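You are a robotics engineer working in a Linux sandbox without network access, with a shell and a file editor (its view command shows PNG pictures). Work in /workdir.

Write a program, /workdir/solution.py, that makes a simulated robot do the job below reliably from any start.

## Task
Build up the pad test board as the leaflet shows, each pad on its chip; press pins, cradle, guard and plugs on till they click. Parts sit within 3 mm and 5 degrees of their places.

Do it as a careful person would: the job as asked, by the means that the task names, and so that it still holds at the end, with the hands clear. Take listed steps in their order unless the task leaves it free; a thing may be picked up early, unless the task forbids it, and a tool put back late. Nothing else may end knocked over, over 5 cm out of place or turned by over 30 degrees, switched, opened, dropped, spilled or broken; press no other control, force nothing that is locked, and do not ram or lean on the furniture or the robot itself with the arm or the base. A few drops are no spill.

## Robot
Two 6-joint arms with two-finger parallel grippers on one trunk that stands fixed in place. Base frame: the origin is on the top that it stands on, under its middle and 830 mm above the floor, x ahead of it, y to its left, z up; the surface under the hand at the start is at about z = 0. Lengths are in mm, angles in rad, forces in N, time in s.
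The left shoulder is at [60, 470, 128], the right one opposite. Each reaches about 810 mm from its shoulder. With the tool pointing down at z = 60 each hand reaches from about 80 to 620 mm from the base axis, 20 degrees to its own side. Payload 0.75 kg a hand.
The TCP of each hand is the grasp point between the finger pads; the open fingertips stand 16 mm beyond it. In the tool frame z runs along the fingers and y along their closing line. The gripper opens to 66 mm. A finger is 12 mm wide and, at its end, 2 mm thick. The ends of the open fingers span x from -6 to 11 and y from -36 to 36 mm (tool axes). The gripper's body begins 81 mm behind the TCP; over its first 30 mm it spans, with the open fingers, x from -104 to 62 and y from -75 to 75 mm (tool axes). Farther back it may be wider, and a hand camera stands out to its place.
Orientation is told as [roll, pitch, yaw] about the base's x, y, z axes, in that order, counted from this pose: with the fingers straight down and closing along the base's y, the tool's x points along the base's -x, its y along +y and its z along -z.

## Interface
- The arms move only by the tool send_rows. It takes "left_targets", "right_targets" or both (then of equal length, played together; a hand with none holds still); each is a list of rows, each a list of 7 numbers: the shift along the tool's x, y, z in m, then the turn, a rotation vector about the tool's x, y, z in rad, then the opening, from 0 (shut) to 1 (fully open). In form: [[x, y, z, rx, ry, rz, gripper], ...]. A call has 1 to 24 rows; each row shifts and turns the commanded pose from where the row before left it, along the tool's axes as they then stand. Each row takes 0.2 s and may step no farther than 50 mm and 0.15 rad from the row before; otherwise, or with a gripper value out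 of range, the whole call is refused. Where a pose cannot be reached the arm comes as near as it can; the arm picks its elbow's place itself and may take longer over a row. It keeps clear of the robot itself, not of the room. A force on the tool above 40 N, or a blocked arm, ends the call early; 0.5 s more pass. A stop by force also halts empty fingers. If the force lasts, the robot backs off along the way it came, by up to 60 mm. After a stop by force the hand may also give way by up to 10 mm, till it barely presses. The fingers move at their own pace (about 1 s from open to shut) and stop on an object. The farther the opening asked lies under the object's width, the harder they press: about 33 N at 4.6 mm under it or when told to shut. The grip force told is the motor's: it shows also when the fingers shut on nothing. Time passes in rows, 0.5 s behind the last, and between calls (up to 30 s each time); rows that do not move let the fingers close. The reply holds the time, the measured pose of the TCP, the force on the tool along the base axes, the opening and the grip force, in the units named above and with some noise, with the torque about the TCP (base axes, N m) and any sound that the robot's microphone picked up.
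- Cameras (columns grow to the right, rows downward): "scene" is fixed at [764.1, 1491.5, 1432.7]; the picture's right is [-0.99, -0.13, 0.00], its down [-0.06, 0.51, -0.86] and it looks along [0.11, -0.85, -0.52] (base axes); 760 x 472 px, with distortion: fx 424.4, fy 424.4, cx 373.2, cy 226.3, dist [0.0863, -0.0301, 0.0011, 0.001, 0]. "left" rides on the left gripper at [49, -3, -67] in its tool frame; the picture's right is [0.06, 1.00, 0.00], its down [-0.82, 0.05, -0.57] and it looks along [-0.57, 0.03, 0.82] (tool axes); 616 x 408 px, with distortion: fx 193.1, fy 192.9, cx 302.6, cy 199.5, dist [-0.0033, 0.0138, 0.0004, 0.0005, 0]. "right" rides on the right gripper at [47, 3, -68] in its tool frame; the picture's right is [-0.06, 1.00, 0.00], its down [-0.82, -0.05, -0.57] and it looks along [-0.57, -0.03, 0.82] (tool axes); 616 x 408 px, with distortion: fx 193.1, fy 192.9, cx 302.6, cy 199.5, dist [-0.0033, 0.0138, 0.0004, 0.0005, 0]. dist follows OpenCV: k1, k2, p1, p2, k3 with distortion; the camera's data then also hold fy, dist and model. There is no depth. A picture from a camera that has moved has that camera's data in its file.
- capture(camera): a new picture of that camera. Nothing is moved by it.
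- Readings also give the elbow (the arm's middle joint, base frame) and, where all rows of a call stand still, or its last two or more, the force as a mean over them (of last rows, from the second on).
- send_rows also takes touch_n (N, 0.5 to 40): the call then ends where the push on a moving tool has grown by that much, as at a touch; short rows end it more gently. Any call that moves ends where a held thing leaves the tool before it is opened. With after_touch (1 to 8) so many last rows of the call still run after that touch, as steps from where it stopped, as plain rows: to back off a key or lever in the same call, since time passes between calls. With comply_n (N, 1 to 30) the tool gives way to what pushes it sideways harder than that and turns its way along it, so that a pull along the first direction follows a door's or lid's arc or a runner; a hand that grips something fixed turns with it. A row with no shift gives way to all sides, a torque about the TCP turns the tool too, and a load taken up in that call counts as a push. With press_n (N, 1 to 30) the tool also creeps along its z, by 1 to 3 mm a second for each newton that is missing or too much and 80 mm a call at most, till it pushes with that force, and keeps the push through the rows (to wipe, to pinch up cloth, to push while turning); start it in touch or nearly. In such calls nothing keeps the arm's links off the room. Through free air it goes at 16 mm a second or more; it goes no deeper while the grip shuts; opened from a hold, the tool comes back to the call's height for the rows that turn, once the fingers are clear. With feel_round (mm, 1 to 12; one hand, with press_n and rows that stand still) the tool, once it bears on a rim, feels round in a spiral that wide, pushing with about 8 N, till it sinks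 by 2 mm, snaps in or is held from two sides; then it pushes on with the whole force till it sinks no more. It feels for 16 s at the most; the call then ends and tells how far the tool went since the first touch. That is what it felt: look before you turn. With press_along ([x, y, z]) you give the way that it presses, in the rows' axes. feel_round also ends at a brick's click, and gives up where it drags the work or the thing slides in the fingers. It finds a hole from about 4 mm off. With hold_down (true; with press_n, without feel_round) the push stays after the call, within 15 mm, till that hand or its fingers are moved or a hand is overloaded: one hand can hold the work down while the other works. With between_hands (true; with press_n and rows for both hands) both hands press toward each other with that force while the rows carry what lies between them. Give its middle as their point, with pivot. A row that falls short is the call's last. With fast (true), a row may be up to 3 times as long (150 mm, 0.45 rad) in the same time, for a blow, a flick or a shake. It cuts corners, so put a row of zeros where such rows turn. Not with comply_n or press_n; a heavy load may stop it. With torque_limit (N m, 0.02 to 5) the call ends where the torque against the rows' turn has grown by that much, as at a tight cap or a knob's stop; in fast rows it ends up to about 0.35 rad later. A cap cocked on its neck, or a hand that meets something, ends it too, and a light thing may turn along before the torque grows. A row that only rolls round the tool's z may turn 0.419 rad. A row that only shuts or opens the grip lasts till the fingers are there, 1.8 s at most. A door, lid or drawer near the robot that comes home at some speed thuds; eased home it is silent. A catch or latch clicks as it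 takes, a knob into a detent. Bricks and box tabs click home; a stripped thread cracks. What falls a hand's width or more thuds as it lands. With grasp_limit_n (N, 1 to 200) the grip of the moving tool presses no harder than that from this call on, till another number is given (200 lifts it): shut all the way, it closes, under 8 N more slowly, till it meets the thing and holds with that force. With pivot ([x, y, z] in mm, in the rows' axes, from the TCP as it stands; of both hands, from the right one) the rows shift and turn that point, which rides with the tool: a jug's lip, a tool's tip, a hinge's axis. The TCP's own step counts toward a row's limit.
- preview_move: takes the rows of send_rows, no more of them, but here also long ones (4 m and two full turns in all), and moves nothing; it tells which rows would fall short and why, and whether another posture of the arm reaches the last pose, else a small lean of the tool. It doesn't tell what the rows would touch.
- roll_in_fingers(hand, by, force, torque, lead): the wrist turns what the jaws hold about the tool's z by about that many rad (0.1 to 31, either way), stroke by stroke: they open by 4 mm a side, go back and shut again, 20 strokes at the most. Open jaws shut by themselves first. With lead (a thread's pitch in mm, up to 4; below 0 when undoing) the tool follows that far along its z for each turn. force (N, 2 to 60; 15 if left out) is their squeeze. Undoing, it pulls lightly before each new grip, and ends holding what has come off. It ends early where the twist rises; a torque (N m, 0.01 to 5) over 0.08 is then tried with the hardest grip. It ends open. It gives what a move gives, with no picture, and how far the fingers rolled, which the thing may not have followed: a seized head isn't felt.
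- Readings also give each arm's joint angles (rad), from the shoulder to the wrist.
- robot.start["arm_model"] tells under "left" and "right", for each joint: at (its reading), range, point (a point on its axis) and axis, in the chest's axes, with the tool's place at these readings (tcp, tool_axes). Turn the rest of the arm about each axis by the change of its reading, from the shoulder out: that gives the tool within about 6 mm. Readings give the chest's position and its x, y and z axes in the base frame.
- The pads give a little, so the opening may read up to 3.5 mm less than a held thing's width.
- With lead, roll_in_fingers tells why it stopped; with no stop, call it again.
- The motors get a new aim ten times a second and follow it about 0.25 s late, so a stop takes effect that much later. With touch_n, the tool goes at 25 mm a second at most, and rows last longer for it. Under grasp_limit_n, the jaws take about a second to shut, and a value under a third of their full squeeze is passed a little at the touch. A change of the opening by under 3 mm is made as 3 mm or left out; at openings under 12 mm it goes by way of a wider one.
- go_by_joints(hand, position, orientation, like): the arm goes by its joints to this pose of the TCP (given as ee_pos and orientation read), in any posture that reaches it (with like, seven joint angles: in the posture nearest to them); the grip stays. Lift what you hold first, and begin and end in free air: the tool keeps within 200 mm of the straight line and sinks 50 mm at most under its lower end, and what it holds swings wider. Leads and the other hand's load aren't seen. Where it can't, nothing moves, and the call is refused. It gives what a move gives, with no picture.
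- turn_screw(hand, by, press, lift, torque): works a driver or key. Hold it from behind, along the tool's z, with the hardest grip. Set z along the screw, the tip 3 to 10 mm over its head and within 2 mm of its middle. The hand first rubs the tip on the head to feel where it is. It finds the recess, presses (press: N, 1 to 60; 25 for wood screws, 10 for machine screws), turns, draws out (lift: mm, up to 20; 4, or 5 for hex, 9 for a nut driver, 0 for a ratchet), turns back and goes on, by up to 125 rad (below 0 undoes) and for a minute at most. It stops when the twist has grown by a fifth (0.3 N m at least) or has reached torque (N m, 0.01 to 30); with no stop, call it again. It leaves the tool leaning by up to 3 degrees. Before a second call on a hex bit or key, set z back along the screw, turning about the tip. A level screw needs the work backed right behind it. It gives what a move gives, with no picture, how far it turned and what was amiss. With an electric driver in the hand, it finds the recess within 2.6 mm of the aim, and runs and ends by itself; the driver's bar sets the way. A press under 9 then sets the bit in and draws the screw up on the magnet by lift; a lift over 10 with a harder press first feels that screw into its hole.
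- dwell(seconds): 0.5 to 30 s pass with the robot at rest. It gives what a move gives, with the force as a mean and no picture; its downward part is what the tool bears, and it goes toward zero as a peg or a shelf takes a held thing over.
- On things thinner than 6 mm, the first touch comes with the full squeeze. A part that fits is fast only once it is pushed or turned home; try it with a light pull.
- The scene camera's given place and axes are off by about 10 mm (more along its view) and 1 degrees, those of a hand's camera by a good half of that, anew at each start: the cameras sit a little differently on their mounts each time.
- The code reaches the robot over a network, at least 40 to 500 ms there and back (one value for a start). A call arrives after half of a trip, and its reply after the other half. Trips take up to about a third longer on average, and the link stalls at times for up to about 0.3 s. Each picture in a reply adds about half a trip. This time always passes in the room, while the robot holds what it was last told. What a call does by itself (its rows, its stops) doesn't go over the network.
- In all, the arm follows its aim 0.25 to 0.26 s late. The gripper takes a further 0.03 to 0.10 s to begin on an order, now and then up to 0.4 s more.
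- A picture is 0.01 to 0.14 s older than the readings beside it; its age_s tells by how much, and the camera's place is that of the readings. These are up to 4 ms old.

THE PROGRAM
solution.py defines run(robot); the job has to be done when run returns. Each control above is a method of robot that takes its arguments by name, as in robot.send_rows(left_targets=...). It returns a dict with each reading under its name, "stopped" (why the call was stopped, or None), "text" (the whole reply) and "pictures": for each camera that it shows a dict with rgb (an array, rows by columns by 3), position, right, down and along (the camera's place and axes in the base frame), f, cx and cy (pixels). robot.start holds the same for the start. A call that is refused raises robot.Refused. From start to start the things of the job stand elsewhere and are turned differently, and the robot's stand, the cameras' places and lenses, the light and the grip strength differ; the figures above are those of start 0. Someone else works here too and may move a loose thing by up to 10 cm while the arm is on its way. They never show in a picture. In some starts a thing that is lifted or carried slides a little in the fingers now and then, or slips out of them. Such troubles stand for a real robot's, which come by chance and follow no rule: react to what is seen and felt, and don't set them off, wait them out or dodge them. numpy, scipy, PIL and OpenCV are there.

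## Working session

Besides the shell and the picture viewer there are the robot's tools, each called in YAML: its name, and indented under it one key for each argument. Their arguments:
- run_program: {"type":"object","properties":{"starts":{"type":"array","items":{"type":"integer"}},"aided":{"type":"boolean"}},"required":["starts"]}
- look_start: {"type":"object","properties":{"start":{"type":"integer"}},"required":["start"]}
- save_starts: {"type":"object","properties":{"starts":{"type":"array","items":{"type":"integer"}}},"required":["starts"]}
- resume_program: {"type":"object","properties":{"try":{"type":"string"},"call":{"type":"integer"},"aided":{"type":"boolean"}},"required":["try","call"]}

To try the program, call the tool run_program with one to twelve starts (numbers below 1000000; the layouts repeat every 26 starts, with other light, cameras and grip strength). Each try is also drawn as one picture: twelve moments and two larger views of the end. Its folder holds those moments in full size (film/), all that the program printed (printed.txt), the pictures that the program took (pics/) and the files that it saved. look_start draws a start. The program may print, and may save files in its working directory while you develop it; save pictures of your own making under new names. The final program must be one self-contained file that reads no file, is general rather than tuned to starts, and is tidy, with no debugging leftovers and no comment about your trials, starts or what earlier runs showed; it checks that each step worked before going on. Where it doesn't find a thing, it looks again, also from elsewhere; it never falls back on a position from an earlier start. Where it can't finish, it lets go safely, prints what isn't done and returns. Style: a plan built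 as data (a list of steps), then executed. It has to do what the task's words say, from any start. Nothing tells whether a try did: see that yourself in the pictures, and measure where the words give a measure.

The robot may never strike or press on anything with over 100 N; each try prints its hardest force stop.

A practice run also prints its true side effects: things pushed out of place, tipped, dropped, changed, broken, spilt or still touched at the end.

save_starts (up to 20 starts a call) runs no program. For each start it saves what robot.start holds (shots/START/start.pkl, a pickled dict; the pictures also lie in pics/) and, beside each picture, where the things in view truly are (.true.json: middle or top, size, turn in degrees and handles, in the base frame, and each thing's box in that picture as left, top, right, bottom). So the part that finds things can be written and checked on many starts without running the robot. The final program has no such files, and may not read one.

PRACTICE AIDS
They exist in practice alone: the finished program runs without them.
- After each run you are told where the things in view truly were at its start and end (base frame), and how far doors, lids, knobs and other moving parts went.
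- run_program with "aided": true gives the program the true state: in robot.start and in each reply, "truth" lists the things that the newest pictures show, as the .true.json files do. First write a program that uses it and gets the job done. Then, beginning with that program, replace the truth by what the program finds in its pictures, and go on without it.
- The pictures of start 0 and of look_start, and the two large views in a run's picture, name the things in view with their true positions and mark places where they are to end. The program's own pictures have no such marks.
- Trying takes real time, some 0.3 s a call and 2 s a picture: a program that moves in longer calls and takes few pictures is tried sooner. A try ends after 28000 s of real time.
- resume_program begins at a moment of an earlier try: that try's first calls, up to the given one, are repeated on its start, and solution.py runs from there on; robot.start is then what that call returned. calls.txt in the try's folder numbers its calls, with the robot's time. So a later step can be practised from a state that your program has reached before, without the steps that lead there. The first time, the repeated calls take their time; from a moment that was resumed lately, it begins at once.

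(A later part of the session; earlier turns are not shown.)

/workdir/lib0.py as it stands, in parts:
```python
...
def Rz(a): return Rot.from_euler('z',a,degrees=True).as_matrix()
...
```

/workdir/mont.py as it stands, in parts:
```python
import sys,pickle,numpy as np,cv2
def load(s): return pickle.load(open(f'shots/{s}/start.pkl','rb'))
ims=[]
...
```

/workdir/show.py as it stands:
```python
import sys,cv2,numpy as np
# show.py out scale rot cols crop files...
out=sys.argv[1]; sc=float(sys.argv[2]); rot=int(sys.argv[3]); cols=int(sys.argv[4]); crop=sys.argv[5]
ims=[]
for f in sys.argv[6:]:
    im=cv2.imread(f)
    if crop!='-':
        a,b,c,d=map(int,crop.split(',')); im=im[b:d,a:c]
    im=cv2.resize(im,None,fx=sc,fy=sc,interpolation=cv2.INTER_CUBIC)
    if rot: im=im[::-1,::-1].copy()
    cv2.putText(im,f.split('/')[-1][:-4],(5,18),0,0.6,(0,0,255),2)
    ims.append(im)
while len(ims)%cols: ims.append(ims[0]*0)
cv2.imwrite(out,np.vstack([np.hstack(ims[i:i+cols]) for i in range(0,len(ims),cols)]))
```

run_program:
  starts: [0,1,2,4,5,32,7,8,9,10,11,12]
  aided: true

```text
start 0: the program ran to its end; ended at 20 s after 23 calls; force stops 0; side effects: none; picture: runs/007_start0/film.png
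truly, at the start (base frame, mm): pad test board middle [446.0, -15.0, 22.0], turned 18.0 degrees; gap pad middle [619.0, -188.0, 19.0], turned 135.0 degrees; gap pad middle [573.0, -142.0, 18.0], turned 135.0 degrees; gap pad middle [665.0, -233.0, 20.0], turned 135.0 degrees; heat sink middle [564.0, -242.0, 23.0], turned 135.0 degrees; cooling fan middle [269.0, 30.0, 18.0], turned 14.0 degrees; cooling fan middle [45.0, 150.0, 18.0], turned 79.0 degrees; push pin middle [702.0, -262.0, 14.0], turned -96.0 degrees; push pin middle [488.0, -246.0, 14.0], turned -108.0 degrees; push pin middle [427.0, -240.0, 14.0], turned -119.0 degrees; fan cradle middle [276.0, 121.0, 20.0], turned 139.0 degrees; fan guard middle [165.0, 245.0, 16.0], turned 159.0 degrees; sensor plug middle [346.0, 126.0, 14.0], turned -121.0 degrees; test board leaflet middle [199.0, -270.0, 133.0], turned 146.0 degrees; fan board middle [190.0, 122.0, 13.0], turned 139.0 degrees; heat sink board middle [573.0, -233.0, 13.0], turned 135.0 degrees
truly, at the end (base frame, mm): pad test board middle [446.0, -15.0, 22.0], turned 18.0 degrees; gap pad middle [619.0, -188.0, 19.0], turned 135.0 degrees; gap pad middle [665.0, -233.0, 20.0], turned 135.0 degrees; heat sink middle [564.0, -242.0, 23.0], turned 135.0 degrees; cooling fan middle [269.0, 30.0, 18.0], turned 14.0 degrees; cooling fan middle [45.0, 150.0, 18.0], turned 79.0 degrees; push pin middle [563.0, -349.0, 32.0], turned 135.0 degrees; push pin middle [702.0, -262.0, 14.0], turned -96.0 degrees; push pin middle [488.0, -246.0, 14.0], turned -108.0 degrees; push pin middle [427.0, -240.0, 14.0], turned -119.0 degrees; fan cradle middle [276.0, 121.0, 20.0], turned 139.0 degrees; fan guard middle [165.0, 245.0, 16.0], turned 159.0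 degrees; sensor plug middle [346.0, 126.0, 14.0], turned -121.0 degrees; sensor plug middle [199.0, 99.0, 14.0], turned 163.0 degrees; test board leaflet middle [199.0, -270.0, 133.0], turned 146.0 degrees; heat sink board middle [573.0, -233.0, 13.0], turned 135.0 degrees

start 1: the program ran to its end; ended at 30 s after 23 calls; force stops 0; side effects: none; picture: runs/007_start1/film.png
truly, at the start (base frame, mm): pad test board middle [474.0, -150.0, 22.0], turned -118.0 degrees; gap pad middle [717.0, -255.0, 19.0], turned 134.0 degrees; gap pad middle [672.0, -209.0, 18.0], turned 134.0 degrees; gap pad middle [763.0, -302.0, 20.0], turned 134.0 degrees; heat sink middle [662.0, -309.0, 23.0], turned 134.0 degrees; cooling fan middle [288.0, 86.0, 18.0], turned -114.0 degrees; cooling fan middle [366.0, -38.0, 18.0], turned 83.0 degrees; push pin middle [803.0, -321.0, 14.0], turned -33.0 degrees; push pin middle [642.0, -458.0, 6.0], turned -127.0 degrees; push pin middle [559.0, -427.0, 6.0], turned -49.0 degrees; push pin middle [619.0, -135.0, 6.0], turned -47.0 degrees; fan cradle middle [389.0, 55.0, 20.0], turned 143.0 degrees; fan guard middle [229.0, 156.0, 16.0], turned -136.0 degrees; sensor plug middle [320.0, -79.0, 14.0], turned -137.0 degrees; sensor plug middle [328.0, 155.0, 14.0], turned 78.0 degrees; sensor plug middle [432.0, 101.0, 9.0], turned 144.0 degrees
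truly, at the end (base frame, mm): pad test board middle [474.0, -150.0, 22.0], turned -118.0 degrees; gap pad middle [717.0, -255.0, 19.0], turned 134.0 degrees; gap pad middle [672.0, -209.0, 18.0], turned 134.0 degrees; gap pad middle [763.0, -302.0, 20.0], turned 134.0 degrees; heat sink middle [662.0, -309.0, 23.0], turned 134.0 degrees; cooling fan middle [288.0, 86.0, 18.0], turned -114.0 degrees; cooling fan middle [366.0, -38.0, 18.0], turned 83.0 degrees; push pin middle [803.0, -321.0, 14.0], turned -33.0 degrees; push pin middle [642.0, -458.0, 6.0], turned -127.0 degrees; push pin middle [559.0, -427.0, 6.0], turned -49.0 degrees; fan cradle middle [389.0, 55.0, 20.0], turned 143.0 degrees; fan guard middle [229.0, 156.0, 16.0], turned -136.0 degrees; sensor plug middle [320.0, -79.0, 14.0], turned -137.0 degrees; sensor plug middle [328.0, 155.0, 14.0], turned 78.0 degrees; sensor plug middle [432.0, 101.0, 9.0], turned 144.0 degrees; test board leaflet middle [214.0, -274.0, 133.0], turned 144.0 degrees

start 2: the program ran to its end; ended at 24 s after 23 calls; force stops 0; side effects: none; picture: runs/007_start2/film.png
truly, at the start (base frame, mm): pad test board middle [240.0, 20.0, 22.0], turned -90.0 degrees; gap pad middle [200.0, 273.0, 19.0], turned -90.0 degrees; gap pad middle [199.0, 208.0, 18.0], turned -90.0 degrees; gap pad middle [200.0, 338.0, 20.0], turned -90.0 degrees; heat sink middle [277.0, 273.0, 23.0], turned -90.0 degrees; cooling fan middle [272.0, -194.0, 18.0], turned 172.0 degrees; cooling fan middle [328.0, -131.0, 18.0], turned -58.0 degrees; push pin middle [302.0, 125.0, 6.0], turned 89.0 degrees; push pin middle [363.0, 414.0, 6.0], turned -54.0 degrees; push pin middle [153.0, 184.0, 12.0], turned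 164.0 degrees; fan cradle middle [178.0, -151.0, 20.0], turned 41.0 degrees; fan guard middle [265.0, -380.0, 15.0], turned 25.0 degrees; sensor plug middle [190.0, -327.0, 14.0], turned 28.0 degrees; sensor plug middle [259.0, -275.0, 14.0], turned 72.0 degrees; sensor plug middle [65.0, -228.0, 7.0], turned -154.0 degrees; test board leaflet middle [523.0, 110.0, 133.0], turned -90.0 degrees
truly, at the end (base frame, mm): pad test board middle [240.0, 20.0, 22.0], turned -90.0 degrees; gap pad middle [200.0, 273.0, 19.0], turned -90.0 degrees; gap pad middle [199.0, 208.0, 18.0], turned -90.0 degrees; gap pad middle [200.0, 338.0, 20.0], turned -90.0 degrees; heat sink middle [277.0, 273.0, 23.0], turned -90.0 degrees; cooling fan middle [272.0, -194.0, 18.0], turned 172.0 degrees; cooling fan middle [328.0, -131.0, 18.0], turned -58.0 degrees; push pin middle [302.0, 125.0, 6.0], turned 89.0 degrees; push pin middle [363.0, 414.0, 6.0], turned -54.0 degrees; push pin middle [153.0, 184.0, 12.0], turned 164.0 degrees; fan cradle middle [178.0, -151.0, 20.0], turned 41.0 degrees; fan guard middle [265.0, -380.0, 15.0], turned 25.0 degrees; sensor plug middle [190.0, -327.0, 14.0], turned 28.0 degrees; sensor plug middle [259.0, -275.0, 14.0], turned 72.0 degrees; sensor plug middle [65.0, -228.0, 7.0], turned -154.0 degrees; heat sink board middle [265.0, 273.0, 13.0], turned -90.0 degrees

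start 4: the program ran to its end; ended at 21 s after 23 calls; force stops 0; side effects: none; picture: runs/007_start4/film.png
truly, at the start (base frame, mm): pad test board middle [486.0, 101.0, 22.0], turned -62.0 degrees; gap pad middle [320.0, -132.0, 19.0], turned 44.0 degrees; gap pad middle [367.0, -87.0, 18.0], turned 44.0 degrees; gap pad middle [273.0, -177.0, 20.0], turned 44.0 degrees; heat sink middle [267.0, -77.0, 23.0], turned 44.0 degrees; cooling fan middle [582.0, 274.0, 18.0], turned 45.0 degrees; cooling fan middle [642.0, 334.0, 18.0], turned 45.0 degrees; push pin middle [354.0, -154.0, 14.0], turned -60.0 degrees; push pin middle [186.0, -229.0, 6.0], turned -167.0 degrees; push pin middle [217.0, 91.0, 6.0], turned -3.0 degrees; push pin middle [168.0, -96.0, 14.0], turned -9.0 degrees; fan cradle middle [685.0, 206.0, 20.0], turned 83.0 degrees; fan guard middle [754.0, 348.0, 15.0], turned -176.0 degrees; sensor plug middle [647.0, 396.0, 14.0], turned -31.0 degrees; sensor plug middle [680.0, 427.0, 7.0], turned 136.0 degrees; sensor plug middle [507.0, 292.0, 14.0], turned -136.0 degrees
truly, at the end (base frame, mm): pad test board middle [486.0, 101.0, 22.0], turned -62.0 degrees; gap pad middle [320.0, -132.0, 19.0], turned 44.0 degrees; gap pad middle [367.0, -87.0, 18.0], turned 44.0 degrees; gap pad middle [273.0, -177.0, 20.0], turned 44.0 degrees; heat sink middle [267.0, -77.0, 23.0], turned 44.0 degrees; cooling fan middle [582.0, 274.0, 18.0], turned 45.0 degrees; cooling fan middle [642.0, 334.0, 18.0], turned 45.0 degrees; push pin middle [354.0, -154.0, 14.0], turned -60.0 degrees; push pin middle [186.0, -229.0, 6.0], turned -167.0 degrees; push pin middle [217.0, 91.0, 6.0], turned -3.0 degrees; push pin middle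 [168.0, -96.0, 14.0], turned -9.0 degrees; fan cradle middle [685.0, 206.0, 20.0], turned 83.0 degrees; fan guard middle [754.0, 348.0, 15.0], turned -176.0 degrees; sensor plug middle [647.0, 396.0, 14.0], turned -31.0 degrees; sensor plug middle [680.0, 427.0, 7.0], turned 136.0 degrees; sensor plug middle [507.0, 292.0, 14.0], turned -136.0 degrees

start 5: the program ran to its end; ended at 20 s after 23 calls; force stops 0; side effects: none; picture: runs/007_start5/film.png
truly, at the start (base frame, mm): pad test board middle [417.0, -17.0, 22.0], turned 59.0 degrees; gap pad middle [226.0, -191.0, 19.0], turned 48.0 degrees; gap pad middle [269.0, -142.0, 18.0], turned 48.0 degrees; heat sink middle [169.0, -140.0, 23.0], turned 48.0 degrees; cooling fan middle [576.0, 269.0, 18.0], turned 126.0 degrees; cooling fan middle [496.0, 153.0, 18.0], turned -147.0 degrees; push pin middle [212.0, -21.0, 12.0], turned 22.0 degrees; fan cradle middle [590.0, 118.0, 20.0], turned 134.0 degrees; fan guard middle [733.0, 234.0, 12.0], turned 80.0 degrees; sensor plug middle [432.0, 171.0, 14.0], turned -148.0 degrees; sensor plug middle [588.0, 351.0, 14.0], turned -85.0 degrees; sensor plug middle [643.0, 261.0, 14.0], turned -154.0 degrees; test board leaflet middle [217.0, 274.0, 133.0], turned 42.0 degrees; heat sink board middle [178.0, -147.0, 13.0], turned 48.0 degrees; fan board middle [561.0, 231.0, 13.0], turned 46.0 degrees; seventh island drawer middle [451.0, -211.0, -171.0], slid to 0.0 (shut 0.0, open 360.0)
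truly, at the end (base frame, mm): pad test board middle [417.0, -17.0, 22.0], turned 59.0 degrees; gap pad middle [226.0, -191.0, 19.0], turned 48.0 degrees; gap pad middle [269.0, -142.0, 18.0], turned 48.0 degrees; gap pad middle [183.0, -239.0, 20.0], turned 48.0 degrees; heat sink middle [169.0, -140.0, 23.0], turned 48.0 degrees; cooling fan middle [576.0, 269.0, 18.0], turned 126.0 degrees; cooling fan middle [496.0, 153.0, 18.0], turned -147.0 degrees; push pin middle [212.0, -21.0, 12.0], turned 22.0 degrees; fan cradle middle [590.0, 118.0, 20.0], turned 134.0 degrees; fan guard middle [733.0, 234.0, 12.0], turned 80.0 degrees; sensor plug middle [432.0, 171.0, 14.0], turned -148.0 degrees; sensor plug middle [588.0, 351.0, 14.0], turned -85.0 degrees; sensor plug middle [643.0, 261.0, 14.0], turned -154.0 degrees; test board leaflet middle [217.0, 274.0, 133.0], turned 42.0 degrees; heat sink board middle [178.0, -147.0, 13.0], turned 48.0 degrees; fan board middle [561.0, 231.0, 13.0], turned 46.0 degrees
truly, parts that move: seventh island drawer slides from 0 (shut) to 360 (open) mm: 0 at the start, 0 to 0 on the way, 0 at the end

start 32: the program ran to its end; ended at 22 s after 23 calls; force stops 0; side effects: none; picture: runs/007_start32/film.png
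truly, at the start (base frame, mm): pad test board middle [424.0, -102.0, 22.0], turned 132.0 degrees; gap pad middle [628.0, -243.0, 19.0], turned 140.0 degrees; gap pad middle [579.0, -202.0, 18.0], turned 140.0 degrees; gap pad middle [678.0, -285.0, 20.0], turned 140.0 degrees; heat sink middle [579.0, -302.0, 23.0], turned 140.0 degrees; cooling fan middle [194.0, -91.0, 16.0], turned 110.0 degrees; cooling fan middle [101.0, 150.0, 16.0], turned -140.0 degrees; push pin middle [567.0, -435.0, 8.0], turned -176.0 degrees; push pin middle [691.0, -345.0, 14.0], turned 103.0 degrees; push pin middle [478.0, -375.0, 7.0], turned -110.0 degrees; fan cradle middle [228.0, 49.0, 20.0], turned 155.0 degrees; fan guard middle [209.0, 198.0, 16.0], turned 79.0 degrees; sensor plug middle [259.0, 148.0, 14.0], turned -120.0 degrees; sensor plug middle [310.0, -46.0, 6.0], turned -88.0 degrees; sensor plug middle [301.0, 134.0, 9.0], turned -7.0 degrees; test board leaflet middle [210.0, -301.0, 133.0], turned 134.0 degrees
truly, at the end (base frame, mm): pad test board middle [424.0, -102.0, 22.0], turned 132.0 degrees; gap pad middle [628.0, -243.0, 19.0], turned 140.0 degrees; gap pad middle [579.0, -202.0, 18.0], turned 140.0 degrees; gap pad middle [678.0, -285.0, 20.0], turned 140.0 degrees; heat sink middle [579.0, -302.0, 23.0], turned 140.0 degrees; cooling fan middle [194.0, -91.0, 16.0], turned 110.0 degrees; cooling fan middle [101.0, 150.0, 16.0], turned -140.0 degrees; push pin middle [567.0, -435.0, 8.0], turned -176.0 degrees; push pin middle [691.0, -345.0, 14.0], turned 103.0 degrees; push pin middle [478.0, -375.0, 7.0], turned -110.0 degrees; push pin middle [497.0, -392.0, 6.0], turned 12.0 degrees; fan cradle middle [228.0, 49.0, 20.0], turned 155.0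 degrees; fan guard middle [209.0, 198.0, 16.0], turned 79.0 degrees; sensor plug middle [259.0, 148.0, 14.0], turned -120.0 degrees; sensor plug middle [310.0, -46.0, 6.0], turned -88.0 degrees; sensor plug middle [301.0, 134.0, 9.0], turned -7.0 degrees

start 7: the program ran to its end; ended at 24 s after 23 calls; force stops 0; side effects: none; picture: runs/007_start7/film.png
truly, at the start (base frame, mm): pad test board middle [243.0, 40.0, 22.0], turned -18.0 degrees; heat sink middle [272.0, 270.0, 23.0], turned -90.0 degrees; cooling fan middle [345.0, -109.0, 16.0], turned 75.0 degrees; cooling fan middle [378.0, -357.0, 16.0], turned -90.0 degrees; push pin middle [272.0, 418.0, 6.0], turned -56.0 degrees; push pin middle [255.0, 156.0, 14.0], turned -78.0 degrees; push pin middle [393.0, 358.0, 6.0], turned -19.0 degrees; fan cradle middle [189.0, -185.0, 20.0], turned 6.0 degrees; fan guard middle [141.0, -283.0, 14.0], turned -84.0 degrees; sensor plug middle [199.0, -305.0, 14.0], turned -174.0 degrees; sensor plug middle [319.0, -179.0, 14.0], turned -138.0 degrees; sensor plug middle [326.0, -394.0, 6.0], turned -47.0 degrees; test board leaflet middle [513.0, 46.0, 133.0], turned -95.0 degrees; fan board middle [260.0, -245.0, 13.0], turned -90.0 degrees; heat sink board middle [260.0, 270.0, 13.0], turned -90.0 degrees
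truly, at the end (base frame, mm): pad test board middle [243.0, 40.0, 22.0], turned -18.0 degrees; gap pad middle [195.0, 270.0, 19.0], turned -90.0 degrees; gap pad middle [195.0, 205.0, 18.0], turned -90.0 degrees; gap pad middle [195.0, 335.0, 20.0], turned -90.0 degrees; heat sink middle [272.0, 270.0, 23.0], turned -90.0 degrees; cooling fan middle [345.0, -109.0, 16.0], turned 75.0 degrees; cooling fan middle [378.0, -357.0, 16.0], turned -90.0 degrees; push pin middle [272.0, 418.0, 6.0], turned -56.0 degrees; push pin middle [255.0, 156.0, 14.0], turned -78.0 degrees; push pin middle [393.0, 358.0, 6.0], turned -19.0 degrees; fan cradle middle [189.0, -185.0, 20.0], turned 6.0 degrees; fan guard middle [141.0, -283.0, 14.0], turned -84.0 degrees; sensor plug middle [199.0, -305.0, 14.0], turned -174.0 degrees; sensor plug middle [319.0, -179.0, 14.0], turned -138.0 degrees; sensor plug middle [326.0, -394.0, 6.0], turned -47.0 degrees; heat sink board middle [260.0, 270.0, 13.0], turned -90.0 degrees

start 8: the program ran to its end; ended at 26 s after 23 calls; force stops 0; side effects: none; picture: runs/007_start8/film.png
truly, at the start (base frame, mm): pad test board middle [461.0, -136.0, 22.0], turned 111.0 degrees; gap pad middle [701.0, -272.0, 19.0], turned 133.0 degrees; gap pad middle [657.0, -225.0, 18.0], turned 133.0 degrees; gap pad middle [746.0, -320.0, 20.0], turned 133.0 degrees; heat sink middle [645.0, -325.0, 23.0], turned 133.0 degrees; cooling fan middle [307.0, -3.0, 18.0], turned -171.0 degrees; cooling fan middle [232.0, 76.0, 18.0], turned 135.0 degrees; push pin middle [594.0, -496.0, 6.0], turned -115.0 degrees; push pin middle [587.0, -340.0, 14.0], turned -28.0 degrees; push pin middle [521.0, -291.0, 14.0], turned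 160.0 degrees; push pin middle [638.0, -473.0, 9.0], turned 172.0 degrees; fan cradle middle [129.0, 87.0, 18.0], turned 130.0 degrees; fan guard middle [335.0, 113.0, 16.0], turned 16.0 degrees; sensor plug middle [361.0, 49.0, 14.0], turned -47.0 degrees; sensor plug middle [274.0, 198.0, 14.0], turned -69.0 degrees; sensor plug middle [128.0, 145.0, 6.0], turned 43.0 degrees
truly, at the end (base frame, mm): pad test board middle [461.0, -136.0, 22.0], turned 111.0 degrees; gap pad middle [701.0, -272.0, 19.0], turned 133.0 degrees; gap pad middle [657.0, -225.0, 18.0], turned 133.0 degrees; gap pad middle [746.0, -320.0, 20.0], turned 133.0 degrees; heat sink middle [645.0, -325.0, 23.0], turned 133.0 degrees; cooling fan middle [307.0, -3.0, 18.0], turned -171.0 degrees; cooling fan middle [232.0, 76.0, 18.0], turned 135.0 degrees; push pin middle [594.0, -496.0, 6.0], turned -115.0 degrees; push pin middle [587.0, -340.0, 14.0], turned -28.0 degrees; push pin middle [521.0, -291.0, 14.0], turned 160.0 degrees; push pin middle [638.0, -473.0, 9.0], turned 172.0 degrees; fan cradle middle [129.0, 87.0, 18.0], turned 130.0 degrees; fan guard middle [335.0, 113.0, 16.0], turned 16.0 degrees; sensor plug middle [361.0, 49.0, 14.0], turned -47.0 degrees; sensor plug middle [274.0, 198.0, 14.0], turned -69.0 degrees; sensor plug middle [128.0, 145.0, 6.0], turned 43.0 degrees

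start 9: the program ran to its end; ended at 26 s after 23 calls; force stops 0; side effects: none; picture: runs/007_start9/film.png
truly, at the start (base frame, mm): pad test board middle [472.0, 71.0, 22.0], turned -21.0 degrees; gap pad middle [308.0, -124.0, 19.0], turned 45.0 degrees; gap pad middle [354.0, -78.0, 18.0], turned 45.0 degrees; gap pad middle [262.0, -170.0, 20.0], turned 45.0 degrees; heat sink middle [253.0, -69.0, 23.0], turned 45.0 degrees; cooling fan middle [704.0, 245.0, 18.0], turned -1.0 degrees; cooling fan middle [665.0, 400.0, 18.0], turned -91.0 degrees; push pin middle [262.0, 92.0, 6.0], turned -145.0 degrees; push pin middle [265.0, 17.0, 14.0], turned 12.0 degrees; push pin middle [200.0, -161.0, 14.0], turned 14.0 degrees; push pin middle [301.0, 58.0, 9.0], turned 18.0 degrees; fan cradle middle [619.0, 202.0, 20.0], turned 45.0 degrees; fan guard middle [750.0, 335.0, 16.0], turned 28.0 degrees; sensor plug middle [597.0, 309.0, 14.0], turned -12.0 degrees; sensor plug middle [685.0, 148.0, 6.0], turned 19.0 degrees; sensor plug middle [506.0, 341.0, 6.0], turned 134.0 degrees
truly, at the end (base frame, mm): pad test board middle [472.0, 71.0, 22.0], turned -21.0 degrees; gap pad middle [308.0, -124.0, 19.0], turned 45.0 degrees; gap pad middle [354.0, -78.0, 18.0], turned 45.0 degrees; gap pad middle [262.0, -170.0, 20.0], turned 45.0 degrees; heat sink middle [253.0, -69.0, 23.0], turned 45.0 degrees; cooling fan middle [704.0, 245.0, 18.0], turned -1.0 degrees; cooling fan middle [665.0, 400.0, 18.0], turned -91.0 degrees; push pin middle [262.0, 92.0, 6.0], turned -145.0 degrees; push pin middle [265.0, 17.0, 14.0], turned 12.0 degrees; push pin middle [200.0, -161.0, 14.0], turned 14.0 degrees; push pin middle [301.0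, 58.0, 9.0], turned 18.0 degrees; fan cradle middle [619.0, 202.0, 20.0], turned 45.0 degrees; fan guard middle [750.0, 335.0, 16.0], turned 28.0 degrees; sensor plug middle [597.0, 309.0, 14.0], turned -12.0 degrees; sensor plug middle [685.0, 148.0, 6.0], turned 19.0 degrees; sensor plug middle [506.0, 341.0, 6.0], turned 134.0 degrees

start 10: the program ran to its end; ended at 26 s after 23 calls; force stops 0; side effects: none; picture: runs/007_start10/film.png
truly, at the start (base frame, mm): pad test board middle [400.0, 74.0, 22.0], turned 143.0 degrees; gap pad middle [243.0, -132.0, 19.0], turned 46.0 degrees; gap pad middle [288.0, -85.0, 18.0], turned 46.0 degrees; gap pad middle [198.0, -179.0, 20.0], turned 46.0 degrees; heat sink middle [187.0, -79.0, 23.0], turned 46.0 degrees; cooling fan middle [678.0, 358.0, 17.0], turned 171.0 degrees; cooling fan middle [436.0, 260.0, 18.0], turned 134.0 degrees; push pin middle [149.0, -214.0, 8.0], turned -168.0 degrees; push pin middle [8.0, -118.0, 6.0], turned 159.0 degrees; fan cradle middle [529.0, 151.0, 20.0], turned -86.0 degrees; fan guard middle [664.0, 232.0, 15.0], turned 132.0 degrees; sensor plug middle [470.0, 221.0, 14.0], turned -126.0 degrees; sensor plug middle [587.0, 444.0, 14.0], turned -84.0 degrees; sensor plug middle [627.0, 388.0, 14.0], turned 177.0 degrees; heat sink board middle [196.0, -87.0, 13.0], turned 46.0 degrees; test board leaflet middle [158.0, 253.0, 133.0], turned 39.0 degrees
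truly, at the end (base frame, mm): pad test board middle [400.0, 74.0, 22.0], turned 143.0 degrees; gap pad middle [243.0, -132.0, 19.0], turned 46.0 degrees; gap pad middle [288.0, -85.0, 18.0], turned 46.0 degrees; gap pad middle [198.0, -179.0, 20.0], turned 46.0 degrees; heat sink middle [187.0, -79.0, 23.0], turned 46.0 degrees; cooling fan middle [678.0, 358.0, 17.0], turned 171.0 degrees; cooling fan middle [436.0, 260.0, 18.0], turned 134.0 degrees; push pin middle [149.0, -214.0, 8.0], turned -168.0 degrees; push pin middle [174.0, 43.0, 14.0], turned -83.0 degrees; push pin middle [8.0, -118.0, 6.0], turned 159.0 degrees; fan cradle middle [529.0, 151.0, 20.0], turned -86.0 degrees; fan guard middle [664.0, 232.0, 15.0], turned 132.0 degrees; sensor plug middle [470.0, 221.0, 14.0], turned -126.0 degrees; sensor plug middle [587.0, 444.0, 14.0], turned -84.0 degrees; sensor plug middle [627.0, 388.0, 14.0], turned 177.0 degrees; test board leaflet middle [158.0, 253.0, 133.0], turned 39.0 degrees

start 11: the program ran to its end; ended at 19 s after 23 calls; force stops 0; side effects: none; picture: runs/007_start11/film.png
truly, at the start (base frame, mm): pad test board middle [357.0, 33.0, 22.0], turned 140.0 degrees; gap pad middle [219.0, -230.0, 19.0], turned 12.0 degrees; gap pad middle [283.0, -216.0, 18.0], turned 12.0 degrees; gap pad middle [156.0, -243.0, 20.0], turned 12.0 degrees; heat sink middle [204.0, -154.0, 23.0], turned 12.0 degrees; cooling fan middle [443.0, 153.0, 18.0], turned -165.0 degrees; cooling fan middle [581.0, 339.0, 18.0], turned -69.0 degrees; push pin middle [248.0, -85.0, 14.0], turned 136.0 degrees; push pin middle [90.0, -227.0, 9.0], turned 137.0 degrees; push pin middle [212.0, -75.0, 32.0], turned 12.0 degrees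; push pin middle [174.0, -108.0, 14.0], turned 141.0 degrees; fan cradle middle [579.0, 73.0, 19.0], turned -98.0 degrees; fan guard middle [721.0, 210.0, 12.0], turned 53.0 degrees; sensor plug middle [492.0, 131.0, 14.0], turned 93.0 degrees; sensor plug middle [389.0, 245.0, 6.0], turned 121.0 degrees; sensor plug middle [635.0, 268.0, 14.0], turned 16.0 degrees
truly, at the end (base frame, mm): pad test board middle [357.0, 33.0, 22.0], turned 140.0 degrees; gap pad middle [219.0, -230.0, 19.0], turned 12.0 degrees; gap pad middle [283.0, -216.0, 18.0], turned 12.0 degrees; gap pad middle [156.0, -243.0, 20.0], turned 12.0 degrees; heat sink middle [204.0, -154.0, 23.0], turned 12.0 degrees; cooling fan middle [443.0, 153.0, 18.0], turned -165.0 degrees; cooling fan middle [581.0, 339.0, 18.0], turned -69.0 degrees; push pin middle [248.0, -85.0, 14.0], turned 136.0 degrees; push pin middle [90.0, -227.0, 9.0], turned 137.0 degrees; push pin middle [212.0, -75.0, 32.0], turned 12.0 degrees; fan cradle middle [579.0, 73.0, 19.0], turned -98.0 degrees; fan guard middle [721.0, 210.0, 12.0], turned 53.0 degrees; sensor plug middle [492.0, 131.0, 14.0], turned 93.0 degrees; sensor plug middle [389.0, 245.0, 6.0], turned 121.0 degrees; sensor plug middle [635.0, 268.0, 14.0], turned 16.0 degrees; test board leaflet middle [191.0, 257.0, 133.0], turned 38.0 degrees

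start 12: the program ran to its end; ended at 21 s after 23 calls; force stops 0; side effects: none; picture: runs/007_start12/film.png
truly, at the start (base frame, mm): pad test board middle [419.0, -54.0, 22.0], turned -132.0 degrees; gap pad middle [611.0, -194.0, 19.0], turned 138.0 degrees; gap pad middle [563.0, -150.0, 18.0], turned 138.0 degrees; gap pad middle [659.0, -238.0, 20.0], turned 138.0 degrees; heat sink middle [559.0, -251.0, 23.0], turned 138.0 degrees; cooling fan middle [202.0, 67.0, 18.0], turned -156.0 degrees; cooling fan middle [87.0, 210.0, 16.0], turned -173.0 degrees; push pin middle [731.0, -198.0, 6.0], turned -177.0 degrees; push pin middle [516.0, -127.0, 13.0], turned 151.0 degrees; push pin middle [688.0, -133.0, 6.0], turned -69.0 degrees; push pin middle [429.0, -210.0, 6.0], turned -82.0 degrees; fan cradle middle [308.0, 98.0, 20.0], turned 133.0 degrees; fan guard middle [237.0, -34.0, 14.0], turned -76.0 degrees; sensor plug middle [377.0, 146.0, 6.0], turned 26.0 degrees; sensor plug middle [81.0, 128.0, 14.0], turned -8.0 degrees; sensor plug middle [267.0, 61.0, 14.0], turned 152.0 degrees
truly, at the end (base frame, mm): pad test board middle [419.0, -54.0, 22.0], turned -132.0 degrees; gap pad middle [611.0, -194.0, 19.0], turned 138.0 degrees; gap pad middle [563.0, -150.0, 18.0], turned 138.0 degrees; gap pad middle [659.0, -238.0, 20.0], turned 138.0 degrees; heat sink middle [559.0, -251.0, 23.0], turned 138.0 degrees; cooling fan middle [202.0, 67.0, 18.0], turned -156.0 degrees; cooling fan middle [87.0, 210.0, 16.0], turned -173.0 degrees; push pin middle [731.0, -198.0, 6.0], turned -177.0 degrees; push pin middle [516.0, -127.0, 13.0], turned 151.0 degrees; push pin middle [688.0, -133.0, 6.0], turned -69.0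 degrees; push pin middle [429.0, -210.0, 6.0], turned -82.0 degrees; fan cradle middle [308.0, 98.0, 20.0], turned 133.0 degrees; fan guard middle [237.0, -34.0, 14.0], turned -76.0 degrees; sensor plug middle [377.0, 146.0, 6.0], turned 26.0 degrees; sensor plug middle [81.0, 128.0, 14.0], turned -8.0 degrees; sensor plug middle [267.0, 61.0, 14.0], turned 152.0 degrees
```

```bash
cd /workdir
cat > dev.py <<'E'
import numpy as np,pickle,cv2,glob
from scipy.spatial.transform import Rotation as Rot
from scipy.optimize import least_squares
from lib0 import *
def T_(R,p):
    T=np.eye(4);T[:3,:3]=R;T[:3,3]=p;return T
def camT(p): 
    R=np.array([p['right'],p['down'],p['along']]).T; u,s,v=np.linalg.svd(R); return T_(u@v,p['position'])
def exp6(x): return T_(Rot.from_rotvec(x[3:6]).as_matrix(),x[:3])
def log6(T): return np.r_[T[:3,3],Rot.from_matrix(T[:3,:3]).as_rotvec()]
def proj(p,T,X):
    Y=(np.asarray(X,float)-T[:3,3])@T[:3,:3]; x=Y[...,0]/Y[...,2]; y=Y[...,1]/Y[...,2]; r2=x*x+y*y; k=p['dist']
    f=1+k[0]*r2+k[1]*r2*r2
    return np.stack([p['f']*(x*f+2*k[2]*x*y+k[3]*(r2+2*x*x))+p['cx'],p['fy']*(y*f+k[2]*(r2+2*y*y)+2*k[3]*x*y)+p['cy']],-1)
def corners(t):
    s=np.array(t['size'])/2; c=np.array([[a,b,d] for a in(-1,1) for b in(-1,1) for d in(-1,1)])*s
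    return c@Rz(t['yaw']).T+t['centre']
E
cat > t1.py <<'E'
from dev import *
L=pickle.load(open('runs/005_start2/log.pkl','rb'))
print(type(L[0][3]['truth']), str(L[0][3]['truth'])[:600])
E
python3 t1.py
```

```text
<class 'list'> [{'name': 'pad test board', 'centre': [240.0, 20.0, 22.0], 'size': [200.0, 116.0, 44.0], 'yaw': -90.0, 'tilt': 0, 'foot_top_z': [0.0, 44.0]}, {'name': 'gap pad', 'centre': [200.0, 273.0, 19.0], 'size': [24.0, 24.0, 6.0], 'yaw': -90.0, 'tilt': 0, 'foot_top_z': [16.0, 22.0]}, {'name': 'gap pad', 'centre': [199.0, 208.0, 18.0], 'size': [24.0, 24.0, 4.0], 'yaw': -90.0, 'tilt': 0, 'foot_top_z': [16.0, 20.0]}, {'name': 'gap pad', 'centre': [200.0, 338.0, 20.0], 'size': [24.0, 24.0, 8.0], 'yaw': -90.0, 'tilt': 0, 'foot_top_z': [16.0, 24.0]}, {'name': 'heat sink', 'centre': [277.0, 273.0, 23.0], 'size
```

```bash
cd /workdir; cat > t1.py <<'E'
from dev import *
L=pickle.load(open('runs/005_start2/log.pkl','rb'))
print([t for t in L[0][3]['truth']][-3:])
print({k:v for k,v in L[0][3]['pictures']['left'].items() if k!='rgb'})
E
python3 t1.py; ls runs/005_start2/pics | head -12; cat runs/005_start2/pics/003_left.json
```

```text
[{'name': 'sensor plug', 'centre': [190.0, -327.0, 14.0], 'size': [13.0, 13.0, 32.0], 'yaw': 28.0, 'tilt': 90, 'foot_top_z': [7.0, 22.0]}, {'name': 'sensor plug', 'centre': [259.0, -275.0, 14.0], 'size': [13.0, 13.0, 32.0], 'yaw': 72.0, 'tilt': 90, 'foot_top_z': [7.0, 22.0]}, {'name': 'sensor plug', 'centre': [65.0, -228.0, 7.0], 'size': [13.0, 13.0, 32.0], 'yaw': -154.0, 'tilt': 90, 'foot_top_z': [-1.0, 14.0]}]
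{'position': array([190.7,  23.3, 320.8]), 'right': array([-0.0607,  0.9981, -0.0038]), 'down': array([0.8126, 0.0516, 0.5804]), 'along': array([ 0.5796,  0.0321, -0.8143]), 'f': 193.1, 'cx': 302.6, 'cy': 199.5, 'fy': 192.9, 'dist': array([-0.0033,  0.0138,  0.0004,  0.0005,  0.    ]), 'model': 'radial', 'age_s': 0.12}
000_left.json
000_left.png
000_right.json
000_right.png
000_scene.json
000_scene.png
003_left.json
003_left.png
006_left.json
006_left.png
008_left.json
008_left.png
{"position": [190.7, 23.3, 320.8], "right": [-0.0607, 0.9981, -0.0038], "down": [0.8126, 0.0516, 0.5804], "along": [0.5796, 0.0321, -0.8143], "f": 193.1, "cx": 302.6, "cy": 199.5, "fy": 192.9, "dist": [-0.0033, 0.0138, 0.0004, 0.0005, 0], "model": "radial", "age_s": 0.12}
```

```bash
cd /workdir; cat >> dev.py <<'E'
def zoom(im,box,sc,grid=20):
    a,b,c,d=box; o=cv2.resize(im[b:d,a:c],None,fx=sc,fy=sc,interpolation=cv2.INTER_CUBIC)
    if grid:
        for x in range((a//grid+1)*grid,c,grid):
            X=int((x-a+.5)*sc); cv2.line(o,(X,0),(X,8),(0,255,255),1); cv2.putText(o,str(x),(X-12,20),0,.4,(0,255,255),1)
        for y in range((b//grid+1)*grid,d,grid):
            Y=int((y-b+.5)*sc); cv2.line(o,(0,Y),(8,Y),(0,255,255),1); cv2.putText(o,str(y),(10,Y+4),0,.4,(0,255,255),1)
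    return o
def save(f,ims,cols=1):
    if not isinstance(ims,list): ims=[ims]
    H=max(i.shape[0] for i in ims);W=max(i.shape[1] for i in ims)
    ims=[np.pad(i if i.ndim==3 else np.dstack([i]*3),((0,H-i.shape[0]),(0,W-i.shape[1]),(0,0))) for i in ims]
    while len(ims)%cols: ims.append(ims[0]*0)
    cv2.imwrite(f,np.vstack([np.hstack(ims[i:i+cols]) for i in range(0,len(ims),cols)])[:,:,::-1])
def pics(run):
    L=pickle.load(open(f'runs/{run}/log.pkl','rb'))
    return [dict(l[3]['pictures'][l[1]],hand=l[1],read=l[2],tag=l[0],truth=l[3].get('truth')) for l in L if isinstance(l,tuple)]
E
cat > t1.py <<'E'
from dev import *
P=pics('005_start2')
save('v/a.png',[zoom(P[0]['rgb'],(230,20,420,170),6),zoom(P[1]['rgb'],(160,0,550,200),3)])
E
python3 t1.py
```

```text
(no output)
```

View /workdir/v/a.png

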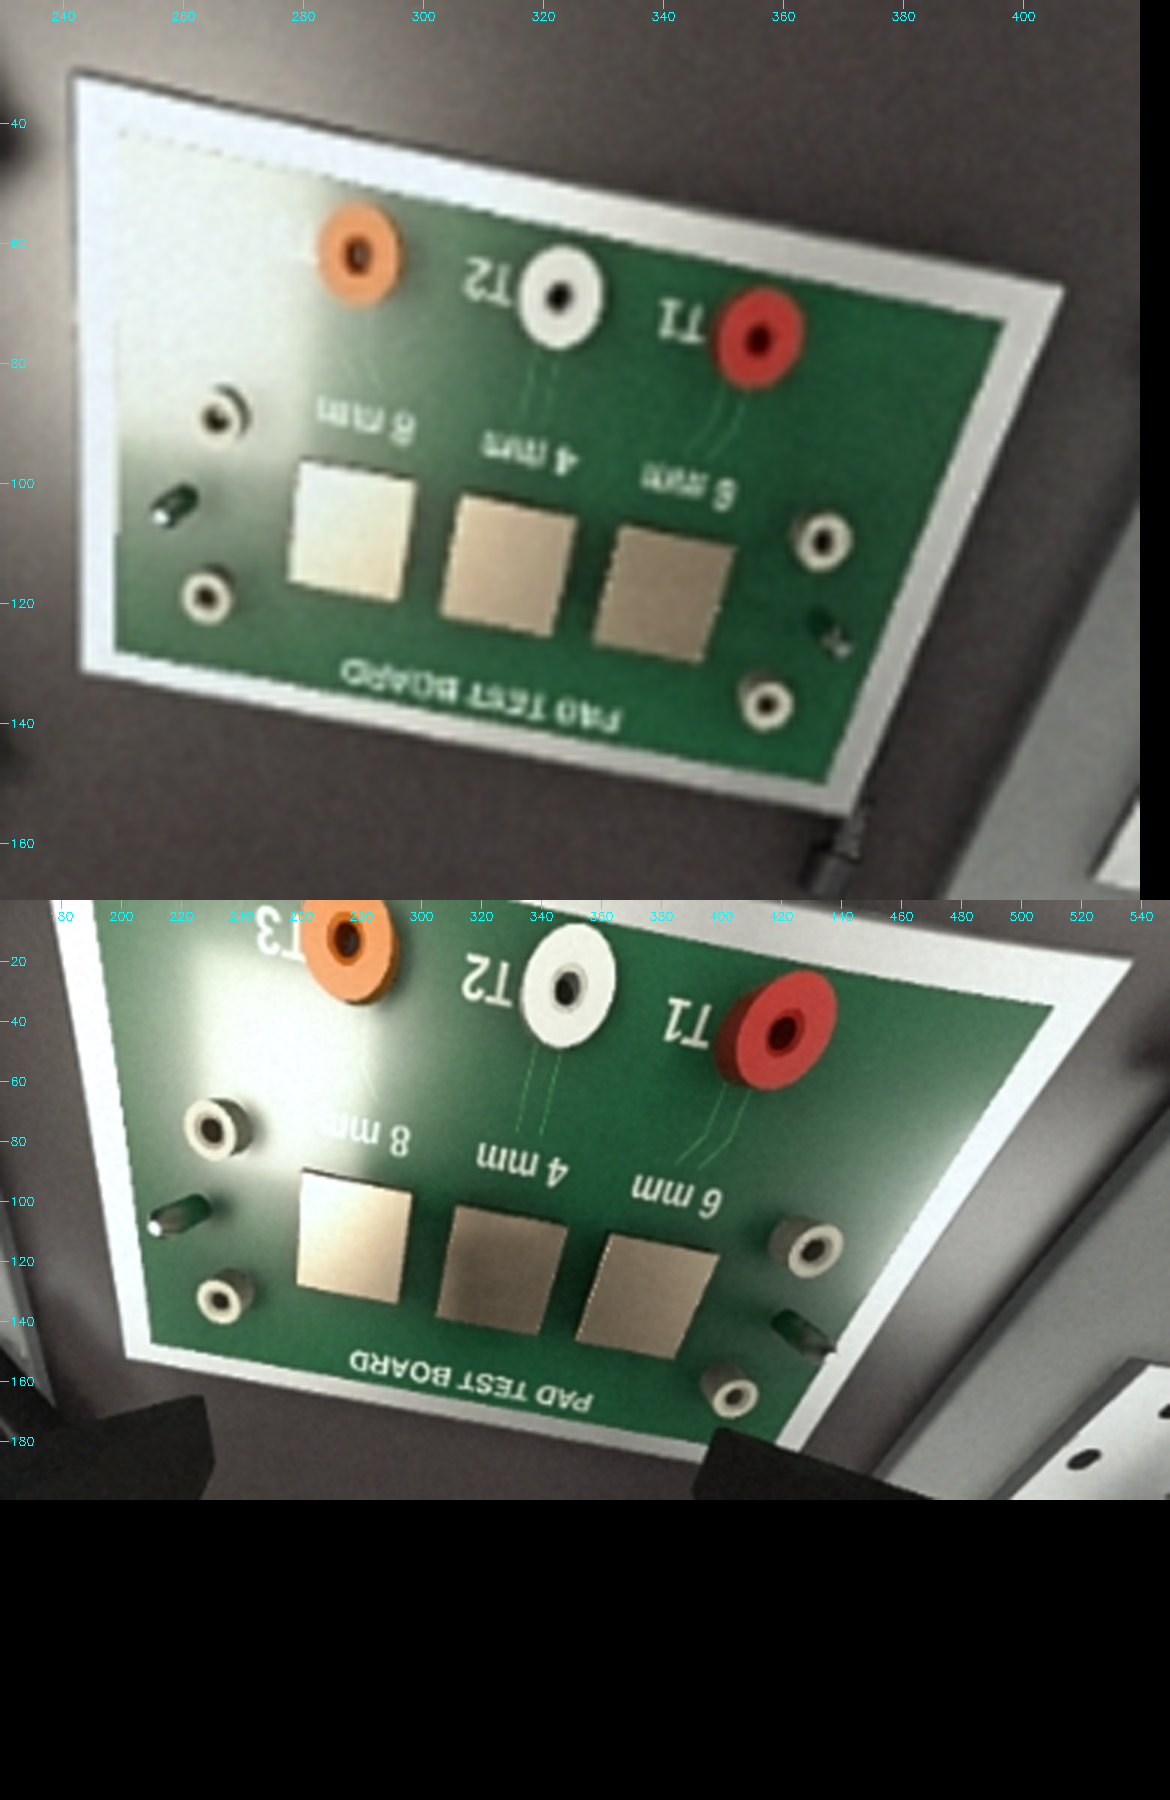

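```bash
cd /workdir; cat > t1.py <<'E'
from dev import *
import os
ims=[]
for s in sorted(int(x) for x in os.listdir('shots')):
    if not os.path.exists(f'shots/{s}/start.pkl'): continue
    d=pickle.load(open(f'shots/{s}/start.pkl','rb'))
    for h in('left','right'):
        im=cv2.resize(d['pictures'][h]['rgb'][:300],None,fx=.4,fy=.4,interpolation=cv2.INTER_AREA); cv2.putText(im,str(s),(3,115),0,.5,(255,255,0),1); ims.append(im)
save('v/a.png',ims,6)
E
python3 t1.py
```

```text
(no output)
```

View /workdir/v/a.png

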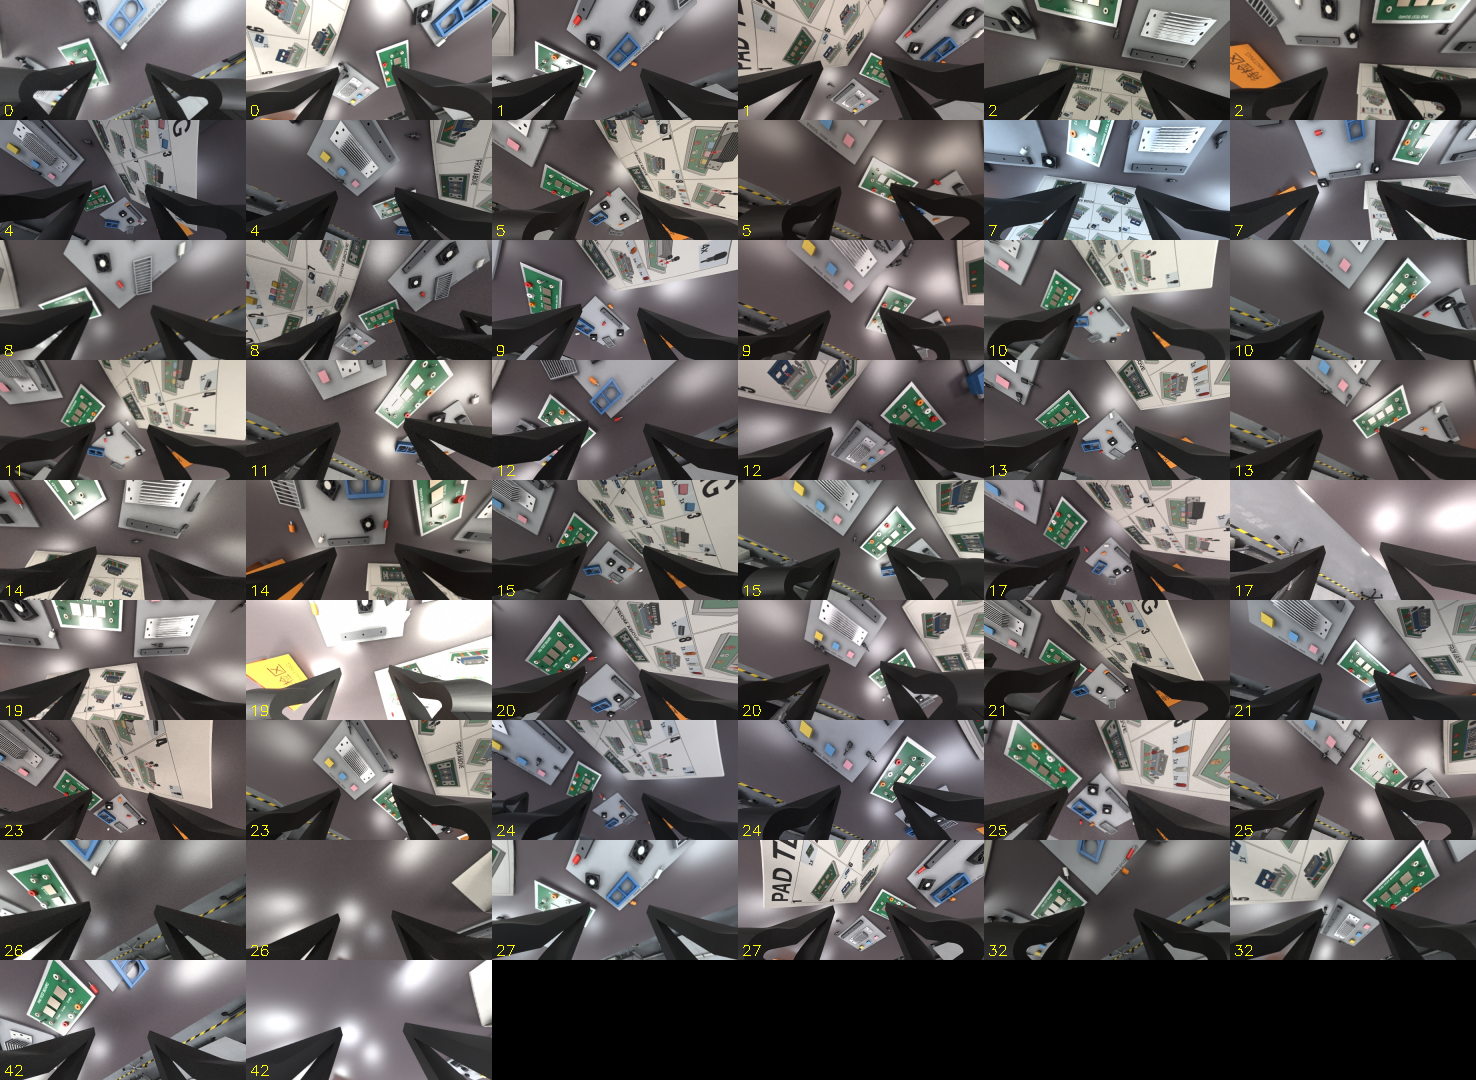

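```bash
cd /workdir; cat > t1.py <<'E'
from dev import *
P=pics('005_start2')
A=dict(c1=(73,75),c2=(1063,288),c3=(848,817),c4=(80,668),g1=(120,131),g2=(1006,321),g3=(826,785),g4=(115,651),T3=(358,255),T2=(560,297),T1=(760,340),s1=(217,417),s2=(206,598),s3=(823,541),s4=(767,705),p1=(160,516),p2=(843,647),a1=(301,461),a2=(417,483),a3=(397,602),a4=(288,581),b1=(462,494),b2=(578,516),b3=(552,637),b4=(441,614),d1=(620,526),d2=(736,547),d3=(702,663),d4=(592,643))
B=dict(c2=(1133,962),c4=(127,1357),g2=(1054,1007),g4=(151,1342),T3=(346,941),T2=(567,987),T1=(785,1031),s1=(212,1130),s2=(220,1301),s3=(814,1250),s4=(733,1396),p1=(154,1227),p2=(830,1349),a1=(302,1171),a2=(412,1194),a3=(399,1304),a4=(297,1284),b1=(456,1206),b2=(568,1228),b3=(539,1335),b4=(436,1316),d1=(609,1233),d2=(718,1255),d3=(674,1358),d4=(576,1339))
A={k:np.array([230+v[0]/6-.5,20+v[1]/6-.5]) for k,v in A.items()}
B={k:np.array([160+v[0]/3-.5,(v[1]-900)/3-.5]) for k,v in B.items()}
TB=T_(Rz(-90),[240,20,0])
names=[k for k in A if k[0]!='c' and k in B]
fix=dict(c1=(100,-58,16),c2=(-100,-58,16),c3=(-100,58,16),c4=(100,58,16))
def un(x):
    X=dict(fix); X.update({k:x[12+3*i:15+3*i] for i,k in enumerate(names)})
    return X,[np.linalg.inv(TB)@camT(P[i])@exp6(x[6*i:6*i+6]) for i in(0,1)]
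def f(x):
    X,T=un(x)
    return np.concatenate([proj(P[i],T[i],X[k])-O[k] for i,O in enumerate((A,B)) for k in O if k in X])
x=np.r_[np.zeros(12),np.tile([0,0,20.],len(names))]
r=least_squares(f,x); X,T=un(r.x); print(np.abs(r.fun).max())
for k in names: print(k,X[k].round(1))
for i in(0,1): print(r.x[6*i:6*i+3].round(1),np.degrees(r.x[6*i+3:6*i+6]).round(2))
E
python3 t1.py
```

```text
0.7606560328960086
g2 [-90.7 -51.   18.6]
g4 [91.4 50.8 17.7]
T3 [ 40.2 -39.8  28.8]
T2 [ -0.5 -40.2  29.6]
T1 [-41.2 -40.3  30.3]
s1 [66.4 -6.5 29. ]
s2 [66.9 30.9 27.9]
s3 [-67.1  -7.1  29.4]
s4 [-67.8  29.8  27.5]
p1 [73.8 11.4 44.3]
p2 [-76.7  10.5  38.9]
a1 [48.4 -1.1 23.2]
a2 [21.7 -3.2 35.9]
a3 [22.6 25.2 20.8]
a4 [49.5 25.6 19.6]
b1 [12.5  1.8  8.9]
b2 [-14.2  -0.8  23.2]
b3 [-14.5  24.7  25. ]
b4 [12.3 24.  27.8]
d1 [-23.8  -1.3  23.5]
d2 [-50.6  -1.2  22. ]
d3 [-50.7  24.4  23.1]
d4 [-24.2  24.3  24. ]
[-7.2 -8.8  9.7] [-1.07  0.38 -7.54]
[-12.1  -7.6  11.6] [-0.79  0.76 -7.12]
```

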